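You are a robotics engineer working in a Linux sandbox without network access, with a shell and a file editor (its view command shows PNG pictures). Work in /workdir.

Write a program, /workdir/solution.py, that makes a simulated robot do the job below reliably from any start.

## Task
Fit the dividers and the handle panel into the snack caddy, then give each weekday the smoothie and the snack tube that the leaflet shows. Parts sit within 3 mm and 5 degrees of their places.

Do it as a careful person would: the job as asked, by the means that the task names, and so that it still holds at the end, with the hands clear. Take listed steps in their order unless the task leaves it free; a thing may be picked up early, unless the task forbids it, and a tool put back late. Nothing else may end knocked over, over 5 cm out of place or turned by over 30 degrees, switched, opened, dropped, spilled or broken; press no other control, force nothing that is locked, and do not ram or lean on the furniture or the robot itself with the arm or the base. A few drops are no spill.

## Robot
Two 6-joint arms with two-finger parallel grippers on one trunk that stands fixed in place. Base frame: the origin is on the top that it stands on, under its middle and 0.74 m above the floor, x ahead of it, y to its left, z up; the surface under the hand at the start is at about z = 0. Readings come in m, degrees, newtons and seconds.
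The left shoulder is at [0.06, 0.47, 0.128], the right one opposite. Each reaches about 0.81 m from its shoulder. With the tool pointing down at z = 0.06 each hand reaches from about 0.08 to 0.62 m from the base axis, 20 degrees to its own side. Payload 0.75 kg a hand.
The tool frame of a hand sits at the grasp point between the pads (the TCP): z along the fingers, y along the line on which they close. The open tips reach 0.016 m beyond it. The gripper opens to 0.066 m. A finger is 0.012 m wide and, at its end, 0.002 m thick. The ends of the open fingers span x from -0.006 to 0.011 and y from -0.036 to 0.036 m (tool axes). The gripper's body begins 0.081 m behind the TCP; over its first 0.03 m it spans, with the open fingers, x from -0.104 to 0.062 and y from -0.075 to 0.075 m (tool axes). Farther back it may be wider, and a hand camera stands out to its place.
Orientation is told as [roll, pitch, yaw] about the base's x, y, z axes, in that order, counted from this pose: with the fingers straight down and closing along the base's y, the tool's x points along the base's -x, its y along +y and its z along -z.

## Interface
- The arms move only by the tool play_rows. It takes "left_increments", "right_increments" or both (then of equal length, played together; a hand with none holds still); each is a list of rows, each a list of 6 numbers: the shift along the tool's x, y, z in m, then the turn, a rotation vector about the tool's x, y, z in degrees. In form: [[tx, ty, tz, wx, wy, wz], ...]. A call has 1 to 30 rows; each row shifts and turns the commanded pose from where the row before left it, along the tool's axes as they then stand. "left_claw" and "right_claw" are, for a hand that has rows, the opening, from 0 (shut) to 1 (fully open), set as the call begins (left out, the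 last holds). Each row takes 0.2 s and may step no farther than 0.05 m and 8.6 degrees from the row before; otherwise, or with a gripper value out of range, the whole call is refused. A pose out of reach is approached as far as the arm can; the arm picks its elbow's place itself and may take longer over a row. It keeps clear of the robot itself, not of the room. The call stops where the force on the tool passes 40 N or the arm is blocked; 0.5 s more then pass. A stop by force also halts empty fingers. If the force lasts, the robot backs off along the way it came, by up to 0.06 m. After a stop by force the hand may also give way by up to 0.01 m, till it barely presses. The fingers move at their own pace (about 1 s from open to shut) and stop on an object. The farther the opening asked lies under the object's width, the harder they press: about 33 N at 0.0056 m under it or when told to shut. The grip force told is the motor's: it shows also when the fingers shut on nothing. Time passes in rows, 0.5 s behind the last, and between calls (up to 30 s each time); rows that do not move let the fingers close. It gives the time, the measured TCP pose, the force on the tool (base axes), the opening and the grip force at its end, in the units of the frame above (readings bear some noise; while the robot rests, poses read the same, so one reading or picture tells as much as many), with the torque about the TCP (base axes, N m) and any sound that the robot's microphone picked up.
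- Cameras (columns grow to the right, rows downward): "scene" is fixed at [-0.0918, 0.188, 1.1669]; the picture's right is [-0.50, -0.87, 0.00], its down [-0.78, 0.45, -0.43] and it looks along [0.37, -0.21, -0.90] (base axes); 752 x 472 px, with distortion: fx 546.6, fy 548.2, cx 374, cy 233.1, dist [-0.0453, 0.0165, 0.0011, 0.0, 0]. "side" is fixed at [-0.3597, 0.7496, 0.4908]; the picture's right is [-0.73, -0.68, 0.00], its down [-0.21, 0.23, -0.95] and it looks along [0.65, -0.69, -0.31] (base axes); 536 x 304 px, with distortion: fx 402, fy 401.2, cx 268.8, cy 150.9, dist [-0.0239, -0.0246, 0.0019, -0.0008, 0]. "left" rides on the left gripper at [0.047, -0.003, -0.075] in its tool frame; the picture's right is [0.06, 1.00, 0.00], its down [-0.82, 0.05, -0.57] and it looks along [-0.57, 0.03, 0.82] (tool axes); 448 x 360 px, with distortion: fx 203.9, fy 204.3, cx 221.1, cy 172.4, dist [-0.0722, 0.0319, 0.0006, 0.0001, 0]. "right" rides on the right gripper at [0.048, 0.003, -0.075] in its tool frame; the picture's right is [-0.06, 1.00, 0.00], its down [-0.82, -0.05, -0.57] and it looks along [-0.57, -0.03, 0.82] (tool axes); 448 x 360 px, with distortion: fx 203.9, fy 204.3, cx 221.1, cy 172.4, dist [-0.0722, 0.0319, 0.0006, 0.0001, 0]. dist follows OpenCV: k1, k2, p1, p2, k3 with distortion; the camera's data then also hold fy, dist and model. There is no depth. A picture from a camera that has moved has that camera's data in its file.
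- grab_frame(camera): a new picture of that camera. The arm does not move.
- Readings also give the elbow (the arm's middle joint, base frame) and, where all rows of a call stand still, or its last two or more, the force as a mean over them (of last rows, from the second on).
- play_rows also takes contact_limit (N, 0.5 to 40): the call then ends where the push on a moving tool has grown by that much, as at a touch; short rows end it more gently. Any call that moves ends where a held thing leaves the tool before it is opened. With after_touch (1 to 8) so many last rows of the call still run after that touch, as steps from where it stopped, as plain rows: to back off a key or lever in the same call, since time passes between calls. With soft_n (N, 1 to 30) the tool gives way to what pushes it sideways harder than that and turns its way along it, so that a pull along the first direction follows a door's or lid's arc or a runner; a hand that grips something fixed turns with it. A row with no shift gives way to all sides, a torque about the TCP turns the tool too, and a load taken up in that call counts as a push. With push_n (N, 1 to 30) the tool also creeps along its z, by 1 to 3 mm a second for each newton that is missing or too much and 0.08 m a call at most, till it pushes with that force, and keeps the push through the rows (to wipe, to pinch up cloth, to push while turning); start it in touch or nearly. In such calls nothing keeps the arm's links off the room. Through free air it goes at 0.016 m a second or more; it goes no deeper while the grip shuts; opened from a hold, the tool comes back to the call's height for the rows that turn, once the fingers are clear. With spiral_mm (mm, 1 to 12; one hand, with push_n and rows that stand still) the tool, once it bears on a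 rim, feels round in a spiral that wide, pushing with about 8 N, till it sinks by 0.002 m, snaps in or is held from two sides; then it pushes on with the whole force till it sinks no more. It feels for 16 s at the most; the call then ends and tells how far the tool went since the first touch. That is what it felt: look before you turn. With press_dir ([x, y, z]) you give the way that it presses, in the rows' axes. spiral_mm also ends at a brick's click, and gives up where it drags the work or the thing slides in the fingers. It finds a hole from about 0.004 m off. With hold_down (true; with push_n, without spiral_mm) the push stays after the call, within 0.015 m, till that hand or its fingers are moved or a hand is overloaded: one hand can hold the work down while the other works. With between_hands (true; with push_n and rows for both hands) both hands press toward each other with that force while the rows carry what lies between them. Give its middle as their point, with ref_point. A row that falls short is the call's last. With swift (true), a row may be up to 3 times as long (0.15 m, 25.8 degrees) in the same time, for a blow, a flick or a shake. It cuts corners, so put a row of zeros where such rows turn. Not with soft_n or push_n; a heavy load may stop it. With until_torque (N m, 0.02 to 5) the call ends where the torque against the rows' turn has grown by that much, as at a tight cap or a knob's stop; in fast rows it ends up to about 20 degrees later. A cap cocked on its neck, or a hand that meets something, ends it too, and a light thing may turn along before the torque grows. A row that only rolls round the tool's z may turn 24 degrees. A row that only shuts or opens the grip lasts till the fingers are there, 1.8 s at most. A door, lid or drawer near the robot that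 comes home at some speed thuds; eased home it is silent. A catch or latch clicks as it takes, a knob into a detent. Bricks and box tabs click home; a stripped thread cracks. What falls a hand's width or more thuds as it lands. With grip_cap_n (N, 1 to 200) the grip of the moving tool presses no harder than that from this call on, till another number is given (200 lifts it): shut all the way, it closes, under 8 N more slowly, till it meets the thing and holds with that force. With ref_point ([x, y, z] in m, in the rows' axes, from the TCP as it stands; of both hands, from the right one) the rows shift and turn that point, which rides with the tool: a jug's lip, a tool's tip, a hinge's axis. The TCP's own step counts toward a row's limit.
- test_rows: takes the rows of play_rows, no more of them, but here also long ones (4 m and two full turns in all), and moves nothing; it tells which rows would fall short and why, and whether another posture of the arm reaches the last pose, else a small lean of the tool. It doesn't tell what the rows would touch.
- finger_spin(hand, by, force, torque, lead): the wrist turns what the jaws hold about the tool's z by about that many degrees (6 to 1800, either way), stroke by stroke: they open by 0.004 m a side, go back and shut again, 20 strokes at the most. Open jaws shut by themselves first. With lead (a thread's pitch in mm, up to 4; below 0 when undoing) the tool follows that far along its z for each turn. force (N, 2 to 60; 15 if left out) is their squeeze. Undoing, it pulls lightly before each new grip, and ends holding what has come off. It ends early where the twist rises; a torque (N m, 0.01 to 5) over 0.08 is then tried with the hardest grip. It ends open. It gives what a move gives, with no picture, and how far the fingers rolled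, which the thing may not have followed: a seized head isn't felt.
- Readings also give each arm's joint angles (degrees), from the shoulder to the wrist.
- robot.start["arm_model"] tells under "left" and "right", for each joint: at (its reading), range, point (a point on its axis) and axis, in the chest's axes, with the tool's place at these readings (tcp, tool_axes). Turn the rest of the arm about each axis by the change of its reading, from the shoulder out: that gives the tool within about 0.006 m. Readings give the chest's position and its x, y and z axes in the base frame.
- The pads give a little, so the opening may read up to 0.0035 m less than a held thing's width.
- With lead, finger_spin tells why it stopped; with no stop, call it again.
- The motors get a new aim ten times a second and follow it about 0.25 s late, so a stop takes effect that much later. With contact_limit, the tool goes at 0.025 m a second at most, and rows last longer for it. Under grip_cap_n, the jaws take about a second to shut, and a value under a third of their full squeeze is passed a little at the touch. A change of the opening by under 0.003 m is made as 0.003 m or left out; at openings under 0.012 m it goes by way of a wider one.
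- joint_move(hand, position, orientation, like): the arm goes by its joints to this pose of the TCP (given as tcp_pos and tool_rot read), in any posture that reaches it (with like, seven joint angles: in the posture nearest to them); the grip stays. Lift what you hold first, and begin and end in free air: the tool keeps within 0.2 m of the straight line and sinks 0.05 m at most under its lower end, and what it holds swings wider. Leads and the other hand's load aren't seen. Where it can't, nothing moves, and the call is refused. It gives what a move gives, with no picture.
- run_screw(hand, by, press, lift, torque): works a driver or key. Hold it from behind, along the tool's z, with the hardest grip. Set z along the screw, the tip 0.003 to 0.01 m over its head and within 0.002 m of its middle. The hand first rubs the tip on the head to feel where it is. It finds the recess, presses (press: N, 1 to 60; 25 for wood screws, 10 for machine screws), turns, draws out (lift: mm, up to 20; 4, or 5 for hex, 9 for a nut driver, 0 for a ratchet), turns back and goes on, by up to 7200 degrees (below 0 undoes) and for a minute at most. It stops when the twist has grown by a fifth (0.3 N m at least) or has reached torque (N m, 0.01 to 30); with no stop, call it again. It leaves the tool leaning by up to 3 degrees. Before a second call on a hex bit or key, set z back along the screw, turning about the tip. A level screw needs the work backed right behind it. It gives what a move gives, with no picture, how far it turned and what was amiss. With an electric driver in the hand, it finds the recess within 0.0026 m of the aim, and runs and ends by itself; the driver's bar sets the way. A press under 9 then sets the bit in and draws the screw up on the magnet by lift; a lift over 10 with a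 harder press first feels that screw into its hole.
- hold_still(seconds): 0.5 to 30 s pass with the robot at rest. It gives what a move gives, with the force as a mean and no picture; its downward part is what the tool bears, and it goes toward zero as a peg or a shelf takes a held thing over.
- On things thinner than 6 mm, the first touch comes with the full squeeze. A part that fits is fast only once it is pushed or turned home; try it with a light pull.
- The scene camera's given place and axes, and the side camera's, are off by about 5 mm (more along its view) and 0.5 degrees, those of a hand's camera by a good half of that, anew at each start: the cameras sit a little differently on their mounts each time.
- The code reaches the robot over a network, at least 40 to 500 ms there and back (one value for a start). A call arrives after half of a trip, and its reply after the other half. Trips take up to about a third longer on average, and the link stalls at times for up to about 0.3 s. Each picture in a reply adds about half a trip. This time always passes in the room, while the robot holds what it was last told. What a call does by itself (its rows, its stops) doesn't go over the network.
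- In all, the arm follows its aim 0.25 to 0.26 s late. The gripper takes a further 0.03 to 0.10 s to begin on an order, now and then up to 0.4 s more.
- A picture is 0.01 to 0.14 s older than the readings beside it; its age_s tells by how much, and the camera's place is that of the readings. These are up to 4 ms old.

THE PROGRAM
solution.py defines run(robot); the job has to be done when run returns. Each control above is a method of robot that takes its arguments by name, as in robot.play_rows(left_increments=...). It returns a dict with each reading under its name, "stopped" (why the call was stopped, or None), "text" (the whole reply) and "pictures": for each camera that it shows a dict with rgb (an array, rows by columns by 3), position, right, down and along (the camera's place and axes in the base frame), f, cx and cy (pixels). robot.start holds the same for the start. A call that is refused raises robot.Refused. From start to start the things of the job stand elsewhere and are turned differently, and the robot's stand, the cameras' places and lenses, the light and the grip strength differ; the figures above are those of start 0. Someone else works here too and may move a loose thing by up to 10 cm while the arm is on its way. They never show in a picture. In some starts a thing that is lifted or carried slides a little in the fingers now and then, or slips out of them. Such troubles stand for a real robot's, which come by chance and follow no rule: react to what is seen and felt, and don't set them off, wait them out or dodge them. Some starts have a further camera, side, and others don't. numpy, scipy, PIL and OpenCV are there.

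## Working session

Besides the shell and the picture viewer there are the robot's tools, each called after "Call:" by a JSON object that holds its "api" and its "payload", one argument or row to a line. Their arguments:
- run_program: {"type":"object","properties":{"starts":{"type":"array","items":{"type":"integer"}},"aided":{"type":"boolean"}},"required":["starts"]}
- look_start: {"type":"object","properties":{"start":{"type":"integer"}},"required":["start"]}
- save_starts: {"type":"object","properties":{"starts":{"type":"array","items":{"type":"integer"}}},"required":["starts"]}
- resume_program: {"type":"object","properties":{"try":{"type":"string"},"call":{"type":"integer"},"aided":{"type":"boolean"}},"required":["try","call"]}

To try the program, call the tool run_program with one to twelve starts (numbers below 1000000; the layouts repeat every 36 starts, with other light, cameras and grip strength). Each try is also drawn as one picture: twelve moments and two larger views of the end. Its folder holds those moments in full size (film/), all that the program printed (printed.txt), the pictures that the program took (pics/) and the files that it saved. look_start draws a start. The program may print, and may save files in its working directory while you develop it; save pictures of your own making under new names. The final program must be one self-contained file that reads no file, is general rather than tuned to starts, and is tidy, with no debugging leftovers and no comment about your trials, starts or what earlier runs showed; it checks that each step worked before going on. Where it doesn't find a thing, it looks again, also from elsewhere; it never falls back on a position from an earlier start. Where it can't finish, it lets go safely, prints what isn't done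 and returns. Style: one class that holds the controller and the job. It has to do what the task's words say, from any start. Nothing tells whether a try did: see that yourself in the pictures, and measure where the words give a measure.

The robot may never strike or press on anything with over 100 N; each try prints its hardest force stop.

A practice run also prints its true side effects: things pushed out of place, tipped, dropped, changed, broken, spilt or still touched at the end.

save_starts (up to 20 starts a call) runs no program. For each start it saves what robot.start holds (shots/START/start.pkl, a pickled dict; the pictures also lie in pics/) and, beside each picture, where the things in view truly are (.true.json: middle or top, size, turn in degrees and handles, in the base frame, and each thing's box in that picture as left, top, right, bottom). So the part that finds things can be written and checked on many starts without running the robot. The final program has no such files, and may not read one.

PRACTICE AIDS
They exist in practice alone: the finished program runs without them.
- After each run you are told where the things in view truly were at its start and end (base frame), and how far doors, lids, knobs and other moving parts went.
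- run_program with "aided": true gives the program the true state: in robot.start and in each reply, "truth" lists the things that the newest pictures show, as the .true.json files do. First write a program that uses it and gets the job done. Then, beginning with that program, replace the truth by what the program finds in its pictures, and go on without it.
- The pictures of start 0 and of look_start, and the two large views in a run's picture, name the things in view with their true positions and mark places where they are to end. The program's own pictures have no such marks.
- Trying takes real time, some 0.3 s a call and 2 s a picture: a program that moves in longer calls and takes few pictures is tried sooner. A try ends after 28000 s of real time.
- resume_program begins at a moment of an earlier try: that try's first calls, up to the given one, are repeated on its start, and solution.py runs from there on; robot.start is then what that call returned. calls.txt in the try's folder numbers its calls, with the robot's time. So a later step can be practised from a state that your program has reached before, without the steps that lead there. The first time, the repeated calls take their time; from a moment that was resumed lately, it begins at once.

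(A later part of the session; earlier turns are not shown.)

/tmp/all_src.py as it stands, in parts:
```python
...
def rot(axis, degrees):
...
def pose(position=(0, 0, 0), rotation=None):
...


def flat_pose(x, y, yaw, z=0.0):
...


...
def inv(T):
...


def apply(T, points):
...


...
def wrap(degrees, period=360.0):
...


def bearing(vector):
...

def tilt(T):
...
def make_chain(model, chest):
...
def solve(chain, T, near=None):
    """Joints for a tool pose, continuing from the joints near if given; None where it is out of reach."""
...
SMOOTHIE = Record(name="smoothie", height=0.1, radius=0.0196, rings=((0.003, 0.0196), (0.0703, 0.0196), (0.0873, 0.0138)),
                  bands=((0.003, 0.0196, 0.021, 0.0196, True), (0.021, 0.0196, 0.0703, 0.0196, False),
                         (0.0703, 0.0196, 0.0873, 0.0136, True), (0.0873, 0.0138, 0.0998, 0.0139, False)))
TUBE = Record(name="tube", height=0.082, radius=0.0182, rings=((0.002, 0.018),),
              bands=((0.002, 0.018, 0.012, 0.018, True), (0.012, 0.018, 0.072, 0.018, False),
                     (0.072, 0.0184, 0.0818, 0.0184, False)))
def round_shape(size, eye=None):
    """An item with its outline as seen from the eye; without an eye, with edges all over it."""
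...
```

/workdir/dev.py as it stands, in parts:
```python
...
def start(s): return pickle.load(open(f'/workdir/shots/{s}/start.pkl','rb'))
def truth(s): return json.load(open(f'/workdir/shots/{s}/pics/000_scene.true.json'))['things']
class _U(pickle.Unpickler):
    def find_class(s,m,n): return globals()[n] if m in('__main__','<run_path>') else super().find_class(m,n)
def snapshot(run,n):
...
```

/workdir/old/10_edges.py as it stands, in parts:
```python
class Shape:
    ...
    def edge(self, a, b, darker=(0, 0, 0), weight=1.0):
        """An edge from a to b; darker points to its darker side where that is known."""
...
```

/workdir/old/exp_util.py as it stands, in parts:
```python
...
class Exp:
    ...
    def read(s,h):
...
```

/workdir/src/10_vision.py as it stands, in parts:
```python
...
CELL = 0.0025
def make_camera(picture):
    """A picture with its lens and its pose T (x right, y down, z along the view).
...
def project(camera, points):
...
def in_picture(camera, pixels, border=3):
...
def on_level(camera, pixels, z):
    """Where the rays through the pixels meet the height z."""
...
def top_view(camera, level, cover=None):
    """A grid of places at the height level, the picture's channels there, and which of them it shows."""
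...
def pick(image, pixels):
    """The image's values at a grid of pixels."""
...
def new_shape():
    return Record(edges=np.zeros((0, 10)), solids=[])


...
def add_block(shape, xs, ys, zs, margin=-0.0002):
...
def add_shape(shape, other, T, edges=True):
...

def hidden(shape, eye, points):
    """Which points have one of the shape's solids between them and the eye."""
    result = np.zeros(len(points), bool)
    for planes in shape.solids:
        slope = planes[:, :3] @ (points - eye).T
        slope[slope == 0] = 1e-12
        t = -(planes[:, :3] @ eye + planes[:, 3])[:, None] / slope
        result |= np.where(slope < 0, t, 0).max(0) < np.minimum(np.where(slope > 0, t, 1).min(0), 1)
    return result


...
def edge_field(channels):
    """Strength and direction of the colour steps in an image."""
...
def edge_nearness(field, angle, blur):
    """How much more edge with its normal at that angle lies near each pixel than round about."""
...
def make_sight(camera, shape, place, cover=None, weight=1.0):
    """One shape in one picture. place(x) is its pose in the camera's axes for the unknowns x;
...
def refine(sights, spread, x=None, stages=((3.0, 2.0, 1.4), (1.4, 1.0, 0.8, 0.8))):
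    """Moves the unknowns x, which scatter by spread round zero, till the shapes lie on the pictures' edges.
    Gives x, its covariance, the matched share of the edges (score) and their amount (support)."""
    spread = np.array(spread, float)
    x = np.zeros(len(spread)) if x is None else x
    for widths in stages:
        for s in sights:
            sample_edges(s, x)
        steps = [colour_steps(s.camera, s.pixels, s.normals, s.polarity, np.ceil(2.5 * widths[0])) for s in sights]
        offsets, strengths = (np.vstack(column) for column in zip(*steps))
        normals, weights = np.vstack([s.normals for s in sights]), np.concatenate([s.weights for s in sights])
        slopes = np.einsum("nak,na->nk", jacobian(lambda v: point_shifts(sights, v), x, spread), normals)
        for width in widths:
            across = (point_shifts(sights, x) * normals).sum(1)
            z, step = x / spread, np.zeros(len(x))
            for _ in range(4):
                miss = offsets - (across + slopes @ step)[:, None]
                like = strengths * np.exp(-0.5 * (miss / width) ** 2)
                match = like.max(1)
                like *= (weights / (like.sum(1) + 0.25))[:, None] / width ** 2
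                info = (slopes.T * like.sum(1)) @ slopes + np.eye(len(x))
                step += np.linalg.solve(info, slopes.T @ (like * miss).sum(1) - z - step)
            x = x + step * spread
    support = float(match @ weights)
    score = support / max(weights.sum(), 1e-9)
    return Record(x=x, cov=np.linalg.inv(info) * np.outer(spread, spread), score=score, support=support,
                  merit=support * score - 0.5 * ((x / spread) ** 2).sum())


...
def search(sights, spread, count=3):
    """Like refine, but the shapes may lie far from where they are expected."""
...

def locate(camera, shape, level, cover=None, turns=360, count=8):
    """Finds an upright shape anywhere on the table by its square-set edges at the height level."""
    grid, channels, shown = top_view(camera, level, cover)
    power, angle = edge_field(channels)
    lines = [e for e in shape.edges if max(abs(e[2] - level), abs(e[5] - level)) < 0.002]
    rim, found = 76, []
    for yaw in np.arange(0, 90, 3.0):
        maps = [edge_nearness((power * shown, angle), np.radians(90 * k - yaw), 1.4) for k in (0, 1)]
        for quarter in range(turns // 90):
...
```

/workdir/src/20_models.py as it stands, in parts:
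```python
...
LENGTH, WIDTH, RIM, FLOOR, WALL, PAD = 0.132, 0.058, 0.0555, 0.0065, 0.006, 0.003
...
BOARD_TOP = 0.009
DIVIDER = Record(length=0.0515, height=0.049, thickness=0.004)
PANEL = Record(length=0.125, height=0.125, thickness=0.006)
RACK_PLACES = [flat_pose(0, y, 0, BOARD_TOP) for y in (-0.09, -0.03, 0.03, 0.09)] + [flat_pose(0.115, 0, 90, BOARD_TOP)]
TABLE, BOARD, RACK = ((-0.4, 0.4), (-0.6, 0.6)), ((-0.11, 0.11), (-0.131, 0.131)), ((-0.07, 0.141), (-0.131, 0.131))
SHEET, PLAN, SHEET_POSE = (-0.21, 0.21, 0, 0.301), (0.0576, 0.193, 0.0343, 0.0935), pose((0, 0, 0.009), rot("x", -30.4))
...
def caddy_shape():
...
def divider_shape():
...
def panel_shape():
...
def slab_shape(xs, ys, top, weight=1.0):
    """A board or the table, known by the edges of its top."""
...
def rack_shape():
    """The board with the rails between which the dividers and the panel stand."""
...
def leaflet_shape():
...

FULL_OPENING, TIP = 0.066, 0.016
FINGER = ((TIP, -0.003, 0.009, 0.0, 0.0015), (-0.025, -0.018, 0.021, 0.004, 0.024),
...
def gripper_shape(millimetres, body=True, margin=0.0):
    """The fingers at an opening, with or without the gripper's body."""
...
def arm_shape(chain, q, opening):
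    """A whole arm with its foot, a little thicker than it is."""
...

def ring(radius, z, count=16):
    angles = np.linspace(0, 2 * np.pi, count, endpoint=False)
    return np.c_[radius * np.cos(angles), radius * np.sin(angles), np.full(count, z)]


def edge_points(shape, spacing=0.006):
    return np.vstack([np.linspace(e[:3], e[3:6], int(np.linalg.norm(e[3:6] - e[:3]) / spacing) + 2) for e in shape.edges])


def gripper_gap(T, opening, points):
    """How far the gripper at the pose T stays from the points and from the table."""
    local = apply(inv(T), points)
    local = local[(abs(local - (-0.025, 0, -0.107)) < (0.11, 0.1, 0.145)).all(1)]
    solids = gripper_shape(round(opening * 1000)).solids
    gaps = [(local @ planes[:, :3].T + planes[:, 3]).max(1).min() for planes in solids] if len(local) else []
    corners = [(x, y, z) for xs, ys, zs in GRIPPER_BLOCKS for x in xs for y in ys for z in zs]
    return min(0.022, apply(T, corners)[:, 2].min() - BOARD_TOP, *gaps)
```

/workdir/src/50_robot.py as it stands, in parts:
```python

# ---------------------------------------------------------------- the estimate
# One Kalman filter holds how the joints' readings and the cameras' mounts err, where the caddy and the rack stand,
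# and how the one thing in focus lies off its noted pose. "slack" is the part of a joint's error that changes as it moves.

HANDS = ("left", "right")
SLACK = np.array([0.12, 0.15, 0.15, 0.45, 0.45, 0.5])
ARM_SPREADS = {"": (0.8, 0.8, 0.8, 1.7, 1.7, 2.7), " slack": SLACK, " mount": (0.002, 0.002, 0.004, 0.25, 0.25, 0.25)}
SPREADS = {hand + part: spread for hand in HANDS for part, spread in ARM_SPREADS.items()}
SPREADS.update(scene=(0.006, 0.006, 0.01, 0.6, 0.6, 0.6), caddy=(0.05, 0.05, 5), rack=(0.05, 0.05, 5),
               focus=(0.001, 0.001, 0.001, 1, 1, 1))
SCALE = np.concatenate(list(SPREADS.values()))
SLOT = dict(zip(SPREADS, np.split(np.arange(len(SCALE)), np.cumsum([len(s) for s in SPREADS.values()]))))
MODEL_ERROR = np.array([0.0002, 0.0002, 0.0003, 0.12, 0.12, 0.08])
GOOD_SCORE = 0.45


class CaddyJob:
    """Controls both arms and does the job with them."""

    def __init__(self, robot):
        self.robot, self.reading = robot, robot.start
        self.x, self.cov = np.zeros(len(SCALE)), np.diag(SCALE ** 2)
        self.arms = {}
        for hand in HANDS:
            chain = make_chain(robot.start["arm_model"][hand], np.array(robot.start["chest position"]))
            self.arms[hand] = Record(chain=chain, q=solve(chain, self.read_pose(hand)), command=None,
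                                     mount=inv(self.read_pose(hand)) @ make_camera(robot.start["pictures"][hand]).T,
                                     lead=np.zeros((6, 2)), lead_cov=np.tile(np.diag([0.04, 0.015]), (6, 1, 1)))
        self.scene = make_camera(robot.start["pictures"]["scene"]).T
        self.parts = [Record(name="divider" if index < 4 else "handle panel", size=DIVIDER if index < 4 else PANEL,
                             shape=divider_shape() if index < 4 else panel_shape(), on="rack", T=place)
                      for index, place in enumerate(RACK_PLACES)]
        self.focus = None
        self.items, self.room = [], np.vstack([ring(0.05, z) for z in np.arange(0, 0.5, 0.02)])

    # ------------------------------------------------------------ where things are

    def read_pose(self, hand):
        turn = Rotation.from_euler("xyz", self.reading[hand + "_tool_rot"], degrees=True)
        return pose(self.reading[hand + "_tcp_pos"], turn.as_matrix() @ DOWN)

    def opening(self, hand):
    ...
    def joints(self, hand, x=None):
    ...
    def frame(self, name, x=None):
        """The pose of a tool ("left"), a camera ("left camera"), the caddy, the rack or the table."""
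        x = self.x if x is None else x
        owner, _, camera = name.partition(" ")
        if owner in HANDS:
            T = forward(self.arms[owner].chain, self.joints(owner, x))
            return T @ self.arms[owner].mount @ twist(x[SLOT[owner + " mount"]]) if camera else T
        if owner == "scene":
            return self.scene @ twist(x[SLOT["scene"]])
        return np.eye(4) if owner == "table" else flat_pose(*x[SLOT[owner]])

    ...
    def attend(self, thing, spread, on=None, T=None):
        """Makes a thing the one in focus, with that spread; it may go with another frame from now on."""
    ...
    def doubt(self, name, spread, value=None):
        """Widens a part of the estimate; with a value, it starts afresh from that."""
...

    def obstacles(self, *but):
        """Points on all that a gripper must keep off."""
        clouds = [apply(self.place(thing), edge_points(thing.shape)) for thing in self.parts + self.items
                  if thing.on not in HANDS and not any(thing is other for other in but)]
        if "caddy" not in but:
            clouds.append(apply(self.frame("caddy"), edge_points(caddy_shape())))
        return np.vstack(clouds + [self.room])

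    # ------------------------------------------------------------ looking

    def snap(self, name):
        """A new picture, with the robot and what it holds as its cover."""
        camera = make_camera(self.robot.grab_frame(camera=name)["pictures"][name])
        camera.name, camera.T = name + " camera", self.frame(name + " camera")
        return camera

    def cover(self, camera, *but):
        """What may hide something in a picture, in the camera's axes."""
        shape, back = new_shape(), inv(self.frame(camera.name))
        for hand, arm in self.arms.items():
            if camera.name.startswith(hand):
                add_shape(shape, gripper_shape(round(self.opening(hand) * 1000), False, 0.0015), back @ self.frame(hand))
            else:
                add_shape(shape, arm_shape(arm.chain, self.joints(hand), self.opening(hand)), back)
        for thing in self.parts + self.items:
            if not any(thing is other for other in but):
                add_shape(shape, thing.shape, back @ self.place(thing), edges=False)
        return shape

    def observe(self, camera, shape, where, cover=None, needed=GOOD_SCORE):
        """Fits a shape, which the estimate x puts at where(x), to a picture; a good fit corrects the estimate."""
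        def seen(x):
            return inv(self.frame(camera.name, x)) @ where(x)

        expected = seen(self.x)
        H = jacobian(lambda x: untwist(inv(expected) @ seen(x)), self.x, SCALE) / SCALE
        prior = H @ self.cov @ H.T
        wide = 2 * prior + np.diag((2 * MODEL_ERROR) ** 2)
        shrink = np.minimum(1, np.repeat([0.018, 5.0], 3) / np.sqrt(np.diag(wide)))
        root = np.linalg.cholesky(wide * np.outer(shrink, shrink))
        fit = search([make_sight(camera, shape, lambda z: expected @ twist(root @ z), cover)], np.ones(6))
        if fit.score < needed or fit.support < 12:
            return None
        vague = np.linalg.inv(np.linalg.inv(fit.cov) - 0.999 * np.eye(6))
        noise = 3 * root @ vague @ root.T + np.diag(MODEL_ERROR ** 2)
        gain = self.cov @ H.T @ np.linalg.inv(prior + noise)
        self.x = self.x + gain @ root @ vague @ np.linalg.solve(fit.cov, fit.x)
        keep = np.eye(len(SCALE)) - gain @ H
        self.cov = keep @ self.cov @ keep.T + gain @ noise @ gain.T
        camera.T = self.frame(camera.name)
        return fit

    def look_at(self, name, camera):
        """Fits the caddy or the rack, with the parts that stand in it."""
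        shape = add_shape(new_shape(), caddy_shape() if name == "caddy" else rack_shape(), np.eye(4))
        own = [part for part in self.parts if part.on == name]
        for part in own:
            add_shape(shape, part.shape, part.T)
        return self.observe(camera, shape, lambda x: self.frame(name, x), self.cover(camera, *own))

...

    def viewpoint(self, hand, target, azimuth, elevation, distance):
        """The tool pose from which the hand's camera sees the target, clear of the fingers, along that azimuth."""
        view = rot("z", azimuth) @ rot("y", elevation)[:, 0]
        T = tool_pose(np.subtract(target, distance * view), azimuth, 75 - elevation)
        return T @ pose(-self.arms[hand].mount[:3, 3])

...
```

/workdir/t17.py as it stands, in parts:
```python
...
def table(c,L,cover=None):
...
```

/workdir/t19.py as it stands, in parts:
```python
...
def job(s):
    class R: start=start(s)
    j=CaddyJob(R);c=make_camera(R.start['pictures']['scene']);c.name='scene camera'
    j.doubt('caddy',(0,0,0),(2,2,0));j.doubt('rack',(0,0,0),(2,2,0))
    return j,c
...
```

View /workdir/v/a.png

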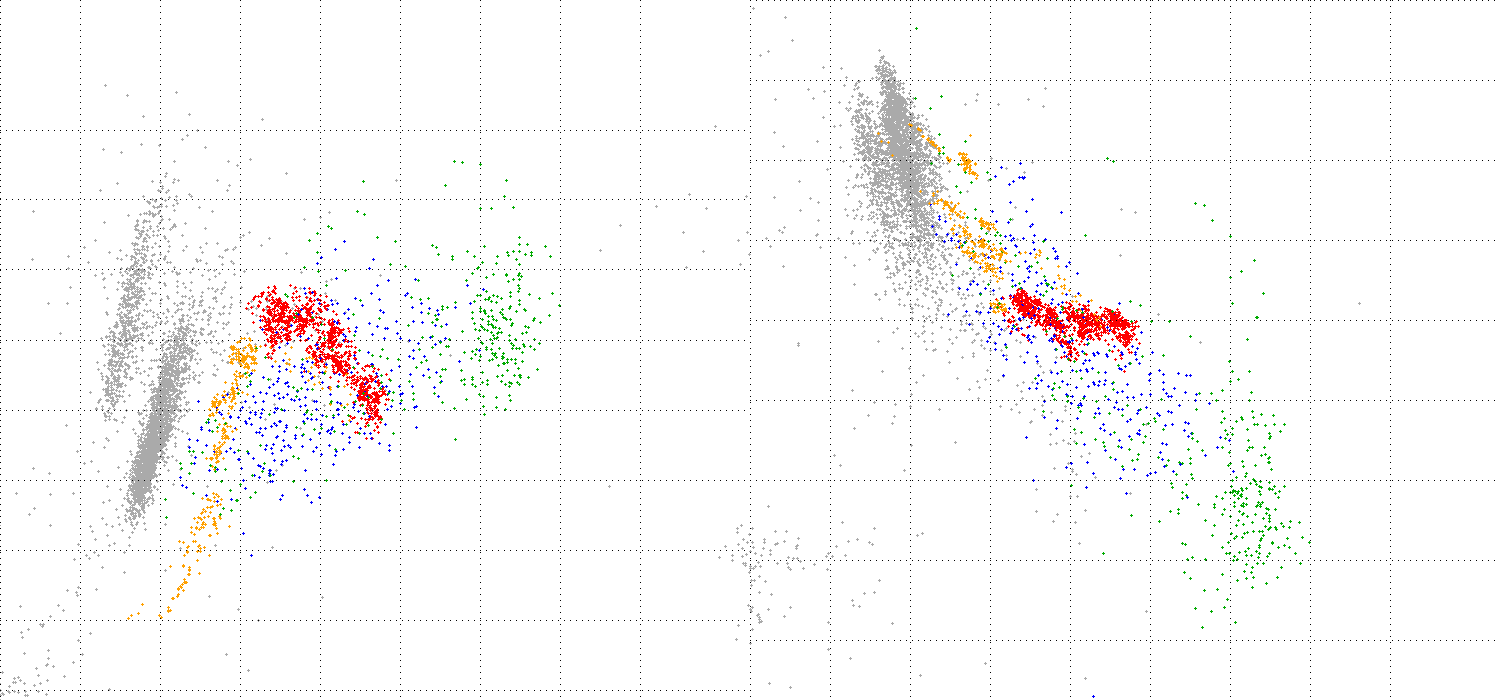

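```bash
cd /workdir && python3 - <<'E'
p='src/10_vision.py';s=open(p).read()
a=s.index('def locate(')
s=s[:a]+'''def likely_places(camera, shape, level, cover, turns=360, count=8):
    """Places (x, y, yaw) anywhere on the table at which a picture has a shape's square-set edges of the height level."""
    grid, channels, shown = top_view(camera, level, cover)
    power, angle = edge_field(channels)
    lines = [e for e in shape.edges if max(abs(e[2] - level), abs(e[5] - level)) < 0.002]
    rim, peaks, places = 76, [], []
    for yaw in np.arange(0, 90, 3.0):
        maps = [edge_nearness((power * shown, angle), np.radians(90 * k - yaw), 1.4) for k in (0, 1)]
        for quarter in range(turns // 90):
            R, total = rot("z", yaw + 90 * quarter), np.zeros(np.subtract(shown.shape, 2 * rim), np.float32)
            for e in lines:
                run = e[3:6] - e[:3]
                steps, nearness = int(np.linalg.norm(run) / 0.012), maps[(quarter + (abs(run[1]) > abs(run[0]))) % 2]
                for k in range(steps):
                    i, j = np.round((R @ (e[:3] + run * (k + 0.5) / steps))[:2] / CELL).astype(int) + rim
                    total += nearness[i:i + total.shape[0], j:j + total.shape[1]]
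            for _ in range(2):
                i, j = np.unravel_index(total.argmax(), total.shape)
                peaks.append((total[i, j], *grid[i + rim, j + rim, :2], yaw + 90 * quarter))
                cv2.circle(total, (int(j), int(i)), 8, -1.0, -1)
    for _, x, y, yaw in sorted(peaks, reverse=True):
        if all(np.hypot(x - a, y - b) > 0.012 or abs(wrap(yaw - c, turns)) > 8 for a, b, c in places):
            places.append((x, y, yaw))
    return places[:count]


def fit_place(camera, shape, place, spread, cover):
    """Fits a shape that stands on the table near the place (x, y, yaw)."""
    sight = make_sight(camera, shape, lambda v: inv(camera.T) @ flat_pose(*v[:3] + place, v[3]), cover)
    fit = search([sight], (*spread, 0.006), 2)
    fit.place = fit.x[:3] + place
    return fit
'''
s=s.replace('''    return Record(edges=np.zeros((0, 10)), solids=[])''','''    return Record(edges=np.zeros((0, 10)), solids=[], points=None)''')
open(p,'w').write(s)

p='src/20_models.py';s=open(p).read()
a=s.index('def ring(radius');b=s.index('def gripper_gap')
s=s[:a]+s[b:]
open(p,'w').write(s)

p='src/10_vision.py';s=open(p).read()
s=s.replace('''def hidden(shape, eye, points):''','''def ring(radius, z, count=16):
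    angles = np.linspace(0, 2 * np.pi, count, endpoint=False)
    return np.c_[radius * np.cos(angles), radius * np.sin(angles), np.full(count, z)]


def edge_points(shape):
    if shape.points is None:
        points = np.vstack([np.linspace(e[:3], e[3:6], int(np.linalg.norm(e[3:6] - e[:3]) / 0.006) + 2) for e in shape.edges])
        shape.points = points[np.unique(np.round(points / 0.002), axis=0, return_index=True)[1]]
    return shape.points


def hidden(shape, eye, points):''')
open(p,'w').write(s)
E
cat > src/30_scene.py <<'E'


# ---------------------------------------------------------------- colours
# Shades are given in a camera's three channels, counted from the leaflet's white.

KINDS = {"strawberry smoothie": ((-0.2, 0.38, -0.16), (-0.6, 0.45, -0.02)),
         "mango smoothie": ((-0.3, 0.09, 1.05), (-0.8, 0.18, 1.35)),
         "blueberry smoothie": ((-0.45, 0.31, -0.56), (-0.95, 0.45, -0.45)),
         "raisin tube": ((-0.8, 1.15, 0.12), (-0.5, 0.68, 0.1), (-1.35, 1.0, 0.35)),
         "pistachio tube": ((-0.55, -0.52, 0.62), (-0.9, -0.46, 0.78)),
         "apricot tube": ((-0.5, 0.47, 1.0), (-0.95, 0.56, 0.92)),
         "cashew tube": ((-0.45, -0.6, -0.42), (-1.0, -0.4, -0.27)),
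         "almond tube": ((-0.78, 0.39, 0.48), (-0.55, 0.28, 0.33), (-1.2, 0.56, 0.44))}
WOOD = ((-0.37, 0.185, 0.34), (-0.55, 0.225, 0.5), (-0.42, 0.16, 0.55), (-0.62, 0.27, 0.66))
WHITE, BLACK = ((-0.15, 0.0, 0.01), (-0.45, 0.07, 0.16)), ((-1.6, 0.05, 0.05), (-1.4, -0.02, -0.25))


def colour_shares(colours):
    """How much each colour is like each of the kinds, like wood and like white."""
    def likeness(brightness, *tint):
        strength = np.hypot(*tint)
        spreads = np.array([0.28, 0.05 + 0.18 * strength, 0.03 + 0.05 * strength])
        distance = (((colours - np.float32([brightness, *tint])) @ np.float32(rot("x", bearing(tint)) / spreads)) ** 2).sum(-1)
        return (1 + distance / 8) ** -5 / np.float32(spreads.prod())

    shares = np.stack([sum(likeness(*shade) for shade in shades) for shades in (*KINDS.values(), WOOD, WHITE, BLACK)], -1)
    return shares[..., :-1] / (shares.sum(-1, keepdims=True) + 1e-3)


def table_colour(camera, cover):
    grid, channels, shown = top_view(camera, 0.0, cover)
    return np.median(channels[shown & (abs(grid[..., :2] - (0.35, 0)) < (0.3, 0.55)).all(-1)], axis=0)


def leaflet_places(camera, cover, far_edge):
    """Roughly where the leaflet stands, from the near edges of the largest white patches on the table."""
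    grid, channels, shown = top_view(camera, SHEET_POSE[2, 3], cover)
    relative = channels - table_colour(camera, cover)
    paper = shown & (relative[..., 0] > -0.15) & (relative[..., 1:].sum(2) < -0.25) & (abs(grid[..., 1]) < 0.5)
    paper &= (grid[..., 0] > 0) & (grid[..., 0] < far_edge - 0.03)
    _, labels, stats, _ = cv2.connectedComponentsWithStats(cv2.erode(paper.astype(np.uint8), np.ones((3, 3))))
    places = []
    for label in 1 + np.argsort(-stats[1:, cv2.CC_STAT_AREA])[:2]:
        patch, edges = grid[labels == label], []
        for yaw in np.arange(-135, -44, 1.5):
            local = patch @ rot("z", yaw)
            for level in np.percentile(local[:, 1], (0.2, 1.5), method="lower"):
                along = local[abs(local[:, 1] - level - 0.004) < 0.006, 0]
                edges.append((len(along), *(rot("z", yaw) @ (along.mean(), level - 0.004, 0))[:2], yaw))
        places.append(max(edges)[1:])
    return places


# ---------------------------------------------------------------- finding items by their colours
# A stance is (x, y, heading) of an item's middle; the heading, from foot to cap, counts only where it lies.

def item_pose(size, stance, lying, ground):
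    middle = np.array([stance[0], stance[1], ground + (size.radius if lying else size.height / 2)])
    R = rot("z", stance[2]) @ rot("y", 90) if lying else np.eye(3)
    return pose(middle - R[:, 2] * size.height / 2, R)


def apart(A, B):
    """How far the foot or the cap of an item goes from the pose A to the pose B."""
    ends = [(0, 0, 0), (0, 0, 0.09)]
    return np.linalg.norm(apply(A, ends) - apply(B, ends), axis=1).max()


def surface_patches(size):
    """Patches of an item, with x toward the eye: place, area seen from the side and from the cap, and role
    (0 coloured, 1 white, 2 the space beside it)."""
    patches = []
    for z0, r0, z1, r1, white in size.bands:
        count, slope = int(np.ceil((z1 - z0) / 0.012)), (r0 - r1) / (z1 - z0)
        for share in (np.arange(count) + 0.5) / count:
            z, r, area = z0 + share * (z1 - z0), r0 + share * (r1 - r0), (z1 - z0) / count * r0 * 0.55
            patches += [(r * np.cos(a), r * np.sin(a), z, np.cos(a) * area, slope * area, white) for a in np.arange(-2, 3) * 0.55]
            patches += [(0, side * (r + 0.007), z, area, area / 2, 2) for side in (-1, 1)]
    for z, r, facing, white in ((0, size.radius, -1, True), (size.height, size.bands[-1][3], 1, False)):
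        patches += [(*point, 0, facing * 0.4 * r * r, white) for point in ring(0.7 * r, z, 8)]
    return np.array(patches, float)


def paint_match(camera, evidence, patches, feet, axes):
    """For many poses of an item, how many pixels speak for it, and how many it fills.
    The evidence holds what each pixel tells for each role."""
    to_eye = camera.T[:3, 3] - feet - 0.05 * axes
    axial = (to_eye * axes).sum(1, keepdims=True)
    toward = to_eye - axial * axes
    radial = np.linalg.norm(toward, axis=1, keepdims=True) + 1e-9
    pixels = project(camera, feet[:, None] + patches[:, :3] @ np.stack([toward / radial, np.cross(axes, toward / radial), axes], 1))
    areas = np.maximum(radial * patches[:, 3] + axial * patches[:, 4], 0) * camera.K[0, 0] ** 2 / np.hypot(radial, axial) ** 3
    roles = patches[:, 5].astype(int)
    values = pick(evidence, pixels)[:, np.arange(len(roles)), roles] * in_picture(camera, pixels, 0)
    return (values * areas).sum(1), areas[:, roles < 2].sum(1)


def item_guesses(camera, shares, kind, size, ground, count):
    """The poses that best explain where a picture has a kind's colour: match, seen share of the item, pose.
    ground(stances) gives the heights on which things would rest there, nan where none can be."""
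    own, wood, white = shares[..., list(KINDS).index(kind)], shares[..., -2], shares[..., -1]
    evidence = np.dstack([own - 0.7 * wood - 0.2 * white, 0.6 * white - 0.4 * wood - 0.4 * own, -0.6 * own])
    rng, patches, seeds, smooth = np.random.default_rng(0), surface_patches(size), [], cv2.GaussianBlur(own, (0, 0), 2.0)
    while len(seeds) < 300 and smooth.max() > 0.35:
        seeds.append(np.unravel_index(smooth.argmax(), smooth.shape)[::-1])
        radius = camera.K[0, 0] * 0.015 / np.linalg.norm(on_level(camera, seeds[-1:], 0.04)[0] - camera.T[:3, 3])
        cv2.circle(smooth, tuple(map(int, seeds[-1])), int(np.clip(radius, 6, 40)), 0.0, -1)

    def value(stances, lying):
        heading, level = np.radians(stances[:, 2]), ground(stances)
        axes = np.c_[np.cos(heading), np.sin(heading), 0 * heading] if lying else np.tile((0, 0, 1.0), (len(heading), 1))
        middles = np.c_[stances[:, :2], np.nan_to_num(level) + (size.radius if lying else size.height / 2)]
        match, area = paint_match(camera, evidence, patches, middles - axes * size.height / 2, axes)
        return np.where(np.isnan(level), -1e6, match), match / area, level

    found = []
    for lying in (False, True) if seeds else ():
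        levels, headings = ((0.035, 0.06), range(0, 360, 30)) if lying else ((0.04, 0.06, 0.08, 0.1), (0,))
        stances = np.array([(*point[:2], heading) for z in levels for point in on_level(camera, seeds, z) for heading in headings])
        stances = stances[np.isfinite(ground(stances))]
        if not len(stances):
            continue
        for number, step in ((80, 0.01), (50, 0.005), (40, 0.0025), (40, 0.0012)):
            stances = stances[np.argsort(-value(stances, lying)[0])[:number]]
            tries = stances[:, None] + rng.normal(size=(len(stances), 12, 3)) * step * np.array([1, 1, 1500])
            tries[:, 0] = stances
            stances = tries[np.arange(len(tries)), value(tries.reshape(-1, 3), lying)[0].reshape(len(tries), -1).argmax(1)]
        found += [(match, seen, item_pose(size, stance, lying, level))
                  for stance, match, seen, level in zip(stances, *value(stances, lying)) if seen > 0.15]
    distinct = []
    for guess in sorted(found, key=lambda guess: -guess[1]):
        if all(apart(guess[2], other[2]) > 0.018 for other in distinct):
            distinct.append(guess)
    return distinct[:count]


def fit_item(camera, size, T, cover):
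    """Lays an item's outline on a picture, starting from the pose T; the fit's T is the bettered pose."""
    middle, turn = apply(T, (0, 0, size.height / 2)), 4.0 if tilt(T) > 45 else 0.01

    def moved(v):
        return pose(middle + v[:3], rot("z", v[3])) @ pose(-middle) @ T

    sight = make_sight(camera, round_shape(size, apply(inv(T), camera.T[:3, 3])), lambda v: inv(camera.T) @ moved(v), cover)
    fit = refine([sight], (0.004, 0.004, 0.002, turn))
    fit.T = moved(fit.x)
    return fit
E
python3 - <<'E'
p='/workdir/src/50_robot.py';s=open(p).read()
a=s.index('# ---------------------------------------------------------------- the estimate');b=s.index('    def read_pose')
s=s[:a]+'''# ---------------------------------------------------------------- the estimate
# One Kalman filter holds how the joints' readings and the cameras' mounts err, where the fixtures stand, and how
# the one thing in focus lies off its noted pose. "slack" is the part of a joint's error that changes as it moves.

HANDS = ("left", "right")
FIXTURES = {"table": slab_shape(*TABLE, 0.0), "leaflet": leaflet_shape(), "rack": rack_shape(), "caddy": caddy_shape(),
            "board": slab_shape(*BOARD, BOARD_TOP)}
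SLACK = np.array([0.12, 0.15, 0.15, 0.45, 0.45, 0.5])
ARM_SPREADS = {"": (0.8, 0.8, 0.8, 1.7, 1.7, 2.7), " slack": SLACK, " mount": (0.002, 0.002, 0.004, 0.25, 0.25, 0.25)}
SPREADS = {hand + part: spread for hand in HANDS for part, spread in ARM_SPREADS.items()}
SPREADS.update({name: (0.05, 0.05, 5) for name in FIXTURES}, table=(0.05, 0.05, 0.3),
               scene=(0.006, 0.006, 0.01, 0.6, 0.6, 0.6), focus=(0.001, 0.001, 0.001, 1, 1, 1))
SCALE = np.concatenate(list(SPREADS.values()))
SLOT = dict(zip(SPREADS, np.split(np.arange(len(SCALE)), np.cumsum([len(s) for s in SPREADS.values()]))))
MODEL_ERROR = np.array([0.0002, 0.0002, 0.0003, 0.12, 0.12, 0.08])
GOOD_SCORE = 0.45


class CaddyJob:
    """Controls both arms and does the job with them."""

    def __init__(self, robot):
        self.robot, self.reading = robot, robot.start
        self.x, self.cov = np.zeros(len(SCALE)), np.diag(SCALE ** 2)
        self.arms = {}
        for hand in HANDS:
            chain = make_chain(robot.start["arm_model"][hand], np.array(robot.start["chest position"]))
            self.arms[hand] = Record(chain=chain, q=solve(chain, self.read_pose(hand)), command=None,
                                     mount=inv(self.read_pose(hand)) @ make_camera(robot.start["pictures"][hand]).T,
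                                     lead=np.zeros((6, 2)), lead_cov=np.tile(np.diag([0.04, 0.015]), (6, 1, 1)))
        self.scene = make_camera(robot.start["pictures"]["scene"]).T
        self.parts = [Record(name="divider" if index < 4 else "handle panel", size=DIVIDER if index < 4 else PANEL,
                             shape=divider_shape() if index < 4 else panel_shape(), on="rack", T=place)
                      for index, place in enumerate(RACK_PLACES)]
        self.items, self.found, self.white, self.focus = [], set(), {}, None

    # ------------------------------------------------------------ where things are

'''+s[b:]
s=s.replace('''"""The pose of a tool ("left"), a camera ("left camera"), the caddy, the rack or the table."""''','''"""The pose of a tool ("left"), a camera ("left camera"), a fixture or the base."""''')
s=s.replace('''owner == "table" else''','''owner == "base" else''')
a=s.index('    def obstacles(');b=s.index('    # ------------------------------------------------------------ looking')
s=s[:a]+'''    def things(self, *but):
        """The parts and the items whose places are known."""
        return [thing for thing in self.parts + self.items
                if thing.on in (*self.found, *HANDS, "base") and not any(thing is other for other in but)]

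    def outside(self, name, xs, ys, points):
        """How far the points lie outside a rectangle that is given in a fixture's axes; below zero, inside."""
        local = apply(inv(self.frame(name)), np.c_[points[:, :2], np.zeros(len(points))])[:, :2]
        return (abs(local - (np.mean(xs), np.mean(ys))) - (np.ptp(xs) / 2, np.ptp(ys) / 2)).max(1)

    def free_room(self, points):
        """How far places on the table are from the robot, the leaflet, the rack and the table's edge."""
        feet = [np.linalg.norm(points[:, :2] - arm.chain.shoulder[:2], axis=1) - FOOT for arm in self.arms.values()]
        return np.min([*feet, np.linalg.norm(points[:, :2], axis=1) - MAST, self.outside("leaflet", SHEET[:2], (0, 0.3), points),
                       self.outside("rack", *RACK, points), -self.outside("table", *TABLE, points)], axis=0)

    def ground(self, points):
        """The height on which an item would rest at each place; nan where there can be none."""
        free = np.minimum(self.free_room(points), self.outside("caddy", (-LENGTH, LENGTH), (-WIDTH, WIDTH), points))
        return np.where(free > 0.008, BOARD_TOP * (self.outside("board", *BOARD, points) < 0), np.nan)

    def obstacles(self, *but):
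        """Points on all that a gripper must keep off."""
        clouds = [apply(self.place(thing), edge_points(thing.shape)) for thing in self.things(*but) if thing.on not in HANDS]
        if "caddy" not in but:
            clouds.append(apply(self.frame("caddy"), edge_points(caddy_shape())))
        return np.vstack(clouds)

'''+s[b:]
a=s.index('    def cover(');b=s.index('    def observe(')
s=s[:a]+'''    def cover(self, camera, *but):
        """What may hide something in a picture, in the camera's axes."""
        shape, back = new_shape(), inv(self.frame(camera.name))
        for hand, arm in self.arms.items():
            if camera.name.startswith(hand):
                add_shape(shape, gripper_shape(round(self.opening(hand) * 1000), False, 0.0015), back @ self.frame(hand))
            else:
                add_shape(shape, arm_shape(arm.chain, self.joints(hand), self.opening(hand)), back)
        for thing in self.things(*but):
            add_shape(shape, thing.shape, back @ self.place(thing), edges=False)
        for name in self.found & {"caddy", "leaflet"} - set(filter(lambda other: isinstance(other, str), but)):
            add_shape(shape, FIXTURES[name], back @ self.frame(name), edges=False)
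        return shape

'''+s[b:]
a=s.index('    def look_at(self');b=s.index('    def viewpoint(')
s=s[:a]+'''    def assembly(self, name, camera):
        """A fixture's shape with the parts that stand in it, and what may hide them."""
        shape, own = add_shape(new_shape(), FIXTURES[name], np.eye(4)), [part for part in self.parts if part.on == name]
        for part in own:
            add_shape(shape, part.shape, part.T)
        return shape, self.cover(camera, name, *own)

    def look_at(self, name, camera):
        shape, cover = self.assembly(name, camera)
        return self.observe(camera, shape, lambda x: self.frame(name, x), cover)

    def find(self, name, camera):
        """Searches the whole picture for a fixture."""
        shape, cover = self.assembly(name, camera)
        spread, turns = (0.005, 0.005, 2.0), 180 if name in ("caddy", "board") else 360
        if name == "table":
            places, spread = [(0.33, 0.0, 0.0)], (0.05, 0.05, 0.6)
        elif name == "leaflet":
            places, spread = leaflet_places(camera, cover, self.frame("table")[0, 3] + TABLE[0][1]), (0.008, 0.025, 2.0)
        else:
            if name == "board":
                lid = new_shape()
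                add_block(lid, *RACK, (0, BOARD_TOP), margin=0.012)
                add_shape(cover, lid, inv(camera.T) @ self.frame("rack"))
            level = {"rack": BOARD_TOP + DIVIDER.height, "caddy": RIM, "board": BOARD_TOP}[name]
            places = likely_places(camera, shape, level, cover, turns)
        fit = max((fit_place(camera, shape, place, spread, cover) for place in places), key=lambda fit: fit.merit, default=None)
        if not fit or fit.score < GOOD_SCORE or fit.support < 25:
            return False
        former = self.x[SLOT[name]][2]
        self.doubt(name, SPREADS[name], (*fit.place[:2], 0 if name == "table" else former + wrap(fit.place[2] - former, turns)))
        self.found.add(name)
        return bool(self.look_at(name, camera))

    def look_at_focus(self, camera, needed=GOOD_SCORE):
        thing, shape = self.focus, self.focus.shape
        if thing.size in (SMOOTHIE, TUBE):
            shape = round_shape(thing.size, apply(inv(self.place(thing)), camera.T[:3, 3]))
        return self.observe(camera, shape, lambda x: self.place(thing, x), self.cover(camera, thing), needed)

    def survey(self, camera):
        """Looks for the loose items in a picture and notes their poses; gives those that it has seen."""
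        shares, seen = colour_shares(camera.channels - self.white[camera.name]), []
        for kind in KINDS:
            loose = [item for item in self.items if item.name == kind and item.on in ("base", None)]
            if not loose:
                continue
            size, cover, offers = loose[0].size, self.cover(camera, *loose), []
            for match, share, T in item_guesses(camera, shares, kind, size, self.ground, 2 + 2 * len(loose)):
                fit = fit_item(camera, size, T, cover)
                offers.append((min(share, 0.7) + fit.score * min(1, fit.support / 15), fit.T, match, share, fit))
            self.offers[kind] = offers
            while loose and offers:
                worth, item, T = max(((worth - (0.15 * min(apart(T, item.T) / 0.05, 1.5) if item.on else 0.1), item, T)
                                      for worth, T, *_ in offers for item in loose), key=lambda offer: offer[0])
                if worth < 0.75:
                    break
                self.attend(item, np.zeros(6), "base", T)
                seen.append(item)
                loose = [other for other in loose if other is not item]
                middle = (0, 0, size.height / 2)
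                offers = [offer for offer in offers if np.linalg.norm(np.cross(
                    apply(offer[1], middle) - camera.T[:3, 3], apply(T, middle) - camera.T[:3, 3])) > 0.03 * np.linalg.norm(apply(T, middle) - camera.T[:3, 3])]
        return seen

'''+s[b:]
open(p,'w').write(s)
p='/workdir/src/20_models.py';s=open(p).read()
s=s.replace("FULL_OPENING, TIP = 0.066, 0.016","FULL_OPENING, TIP, FOOT, MAST = 0.066, 0.016, 0.1, 0.045")
open(p,'w').write(s)
E
cat > t24.py <<'E'
from dev import *
NAMES=['strawberry smoothie','mango smoothie','blueberry smoothie','strawberry smoothie','mango smoothie','raisin tube','pistachio tube','apricot tube','cashew tube','almond tube']
def job(s):
    class R: start=start(s)
    j=CaddyJob(R);c=make_camera(R.start['pictures']['scene']);c.name='scene camera';j.offers={}
    ok=[j.find(n,c) for n in FIXTURES]
    j.white['scene camera']=table_colour(c,j.cover(c))-np.float32(WOOD[0])
    for n in NAMES:
        size=SMOOTHIE if 'smoo' in n else TUBE
        j.items.append(Record(name=n,size=size,shape=round_shape(size),on=None,T=np.eye(4)))
    return j,c,ok
if __name__=='__main__':
  for s in map(int,sys.argv[1:]):
    t0=time.time();j,c,ok=job(s);t1=time.time();j.survey(c);j.survey(c);t2=time.time();tr=truth(s)
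    cad=[t for t in tr if 'caddy' in t['name']][0];e=j.x[SLOT['caddy']]-(*cad['centre'][:2],cad['yaw'])
    print(s,'' if all(ok) else ok,'%.0f %.0fs'%(t1-t0,t2-t1),'tab',j.x[SLOT['table']][:2],'brd',j.x[SLOT['board']],'cad',(e[:2]*1e3).round(0),wrap(e[2],180).round(1),end=' | ')
    for it in j.items:
        if not it.on: print('[%s MISSING]'%it.name[:5],end=' ');continue
        m=apply(it.T,(0,0,it.size.height/2));t=min([t for t in tr if t['name']==it.name],key=lambda t:np.linalg.norm(m-t['centre']),default=None)
        if t is None: print('[%s ?]'%it.name[:5],end=' ');continue
        d=np.linalg.norm(m-t['centre'])*1e3
        print('%.0f'%d if d<16 and abs(t['tilt']-tilt(it.T))<10 else '[%s %.0f tilt %d/%d]'%(it.name[:5],d,tilt(it.T),t['tilt']),end=' ')
    print(flush=True)
    del j.robot;j.reading={k:v for k,v in j.reading.items() if k!='pictures'};pickle.dump(j.__dict__,open(f'/tmp/job{s}.pkl','wb'))
E
(python3 t24.py $(seq 0 17) > /tmp/a.txt 2>&1 & python3 t24.py $(seq 18 35) > /tmp/b.txt 2>&1; wait); cat /tmp/a.txt /tmp/b.txt
```

```text
0  3 3s tab [ 0.341 -0.047] brd [0.593 0.003 9.345] cad [-6.  2.] -0.2 | 9 10 10 [straw 660 tilt 90/0] 6 [raisi 20 tilt 90/90] 10 6 9 9 
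1  3 2s tab [ 0.352 -0.045] brd [ 0.637  0.421 -0.426] cad [4. 3.] 0.0 | 4 5 12 12 12 5 12 11 12 11 
2  3 2s tab [ 0.349 -0.054] brd [ 0.333 -0.354  0.028] cad [ 1. -6.] -0.3 | 6 6 7 6 6 7 6 6 6 [almon MISSING] 
3  3 3s tab [ 0.347 -0.046] brd [ 0.334 -0.345 -0.065] cad [0. 3.] 0.1 | 3 2 3 3 3 2 3 3 3 3 
4  3 2s tab [ 0.347 -0.047] brd [ 0.333 -0.346  0.495] cad [-1.  1.] -0.4 | 2 1 1 2 1 1 1 1 1 1 
5  3 2s tab [ 0.341 -0.048] brd [ 0.327 -0.347  0.327] cad [-6.  0.] 0.4 | 6 6 6 [straw 750 tilt 90/0] 6 6 6 6 6 6 
6  3 2s tab [ 0.345 -0.039] brd [ 0.332 -0.34   0.125] cad [-1.  8.] -0.3 | 7 7 8 10 7 7 7 7 7 [almon MISSING] 
7  3 2s tab [ 0.342 -0.05 ] brd [ 0.326 -0.35   0.063] cad [-6. -3.] -0.0 | 6 6 8 [straw 761 tilt 90/0] 6 7 6 7 6 6 
8  3 2s tab [ 0.345 -0.049] brd [  0.608  -0.534 -89.681] cad [-2.  0.] 0.3 | 3 10 9 [straw 583 tilt 90/0] [mango MISSING] 10 [pista MISSING] 3 3 [almon MISSING] 
9  3 2s tab [ 0.294 -0.045] brd [0.567 0.109 2.582] cad [-2.  4.] -0.2 | 6 9 9 9 9 9 9 5 9 [almon MISSING] 
10  3 2s tab [ 0.344 -0.051] brd [ 0.33  -0.352  0.297] cad [-2. -4.] 0.5 | 3 7 5 5 4 6 4 5 5 4 
11  3 2s tab [ 0.298 -0.052] brd [ 0.284 -0.352  0.266] cad [ 1. -5.] 0.3 | 4 5 5 5 4 5 12 4 5 5 
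12  3 2s tab [ 0.344 -0.049] brd [ 0.327 -0.349  0.198] cad [-3. -0.] 0.6 | 4 3 3 3 4 3 3 3 3 4 
13  3 2s tab [ 0.343 -0.055] brd [ 0.33  -0.354  0.119] cad [-3. -6.] -0.3 | 7 8 8 [straw 619 tilt 90/0] 8 8 7 7 8 7 
14  2 2s tab [ 0.351 -0.052] brd [ 0.637  0.414 -0.15 ] cad [ 5. -4.] 0.4 | 13 13 13 [straw MISSING] 12 12 13 4 13 12 
15  3 2s tab [ 0.344 -0.047] brd [0.615 0.028 5.004] cad [-3.  2.] 0.3 | 10 4 9 11 9 4 10 4 10 9 
16  3 3s tab [ 0.34 -0.04] brd [ 0.326 -0.339  0.075] cad [-7.  9.] 0.4 | 10 11 10 11 11 10 11 9 10 10 
17  3 3s tab [ 0.339 -0.056] brd [-0.036 -0.248  0.02 ] cad [-9. -8.] -0.1 | [straw 17 tilt 0/0] [mango 16 tilt 0/0] 15 15 15 12 16 16 15 12 
18  4 3s tab [ 0.341 -0.049] brd [ 0.327 -0.349 -0.134] cad [-7. -1.] -0.0 | 6 7 6 7 7 7 6 7 6 7 
19  3 2s tab [ 0.35  -0.049] brd [ 0.335 -0.35   0.215] cad [ 2. -1.] 0.2 | 2 2 2 1 2 2 1 2 2 2 
20  3 2s tab [ 0.348 -0.048] brd [ 0.334 -0.35   1.01 ] cad [ 1. -1.] 0.1 | 2 2 11 1 1 1 2 1 1 1 
21  3 2s tab [ 0.346 -0.052] brd [ 0.612 -0.536 89.996] cad [-3. -2.] 0.1 | 12 11 10 11 10 3 11 12 11 11 
22  3 2s tab [ 0.341 -0.05 ] brd [ 0.327 -0.35   0.269] cad [-6. -2.] -0.1 | 6 8 6 7 6 6 6 7 6 [almon MISSING] 
23  3 2s tab [ 0.343 -0.05 ] brd [ 0.608 -0.097 89.648] cad [-5. -2.] 0.4 | 6 4 10 11 11 11 12 5 11 12 
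24  3 2s tab [ 0.35  -0.047] brd [0.638 0.067 0.134] cad [2. 1.] 0.5 | 10 9 10 [straw 769 tilt 90/0] [mango MISSING] 3 3 2 [cashe MISSING] 10 
25  3 2s tab [ 0.344 -0.049] brd [ 0.628 -0.513 -0.059] cad [-3. -0.] 0.3 | [straw MISSING] 9 9 [straw MISSING] [mango MISSING] 10 10 4 3 [almon MISSING] 
26  3 2s tab [ 0.343 -0.05 ] brd [ 0.328 -0.35  -0.104] cad [-4. -1.] -0.2 | 5 7 5 5 5 5 5 5 5 5 
27  3 2s tab [ 0.349 -0.047] brd [ 0.633 -0.511 -0.07 ] cad [2. 0.] 0.7 | 10 1 10 [straw 758 tilt 90/0] 1 10 10 1 10 10 
28  3 2s tab [ 0.349 -0.049] brd [ 0.346 -0.356  5.423] cad [ 2. -0.] 0.2 | 3 3 3 2 2 1 2 2 2 1 
29  3 2s tab [ 0.341 -0.042] brd [ 0.328 -0.342  0.619] cad [-7.  5.] 0.5 | 8 8 8 9 9 9 9 8 8 9 
30  3 2s tab [ 0.345 -0.045] brd [ 0.331 -0.344 -0.33 ] cad [-2.  4.] 0.5 | 4 4 4 5 4 4 4 4 4 4 
31  3 2s tab [ 0.348 -0.042] brd [  0.613   0.443 -89.994] cad [2. 6.] 0.0 | 11 10 6 9 6 5 10 7 10 12 
32  2 2s tab [ 0.348 -0.049] brd [ 0.633 -0.515  0.221] cad [ 0. -1.] 0.3 | 1 3 9 1 [mango MISSING] 1 10 2 10 [almon 37 tilt 0/0] 
33  3 2s tab [ 0.346 -0.043] brd [ 0.332 -0.344  0.123] cad [-1.  5.] -0.1 | 4 3 4 [straw MISSING] 4 3 4 4 4 [almon MISSING] 
34  3 2s tab [ 0.344 -0.047] brd [ 0.329 -0.347  0.199] cad [-3.  0.] -0.4 | 5 4 4 9 4 3 4 4 3 3 
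35 [True, True, False, True, True] 3 3s tab [ 0.346 -0.058] brd [ 0.337 -0.356 -2.835] cad [ -1. -10.] -0.5 | 11 10 11 2 10 11 10 9 11 10 
```

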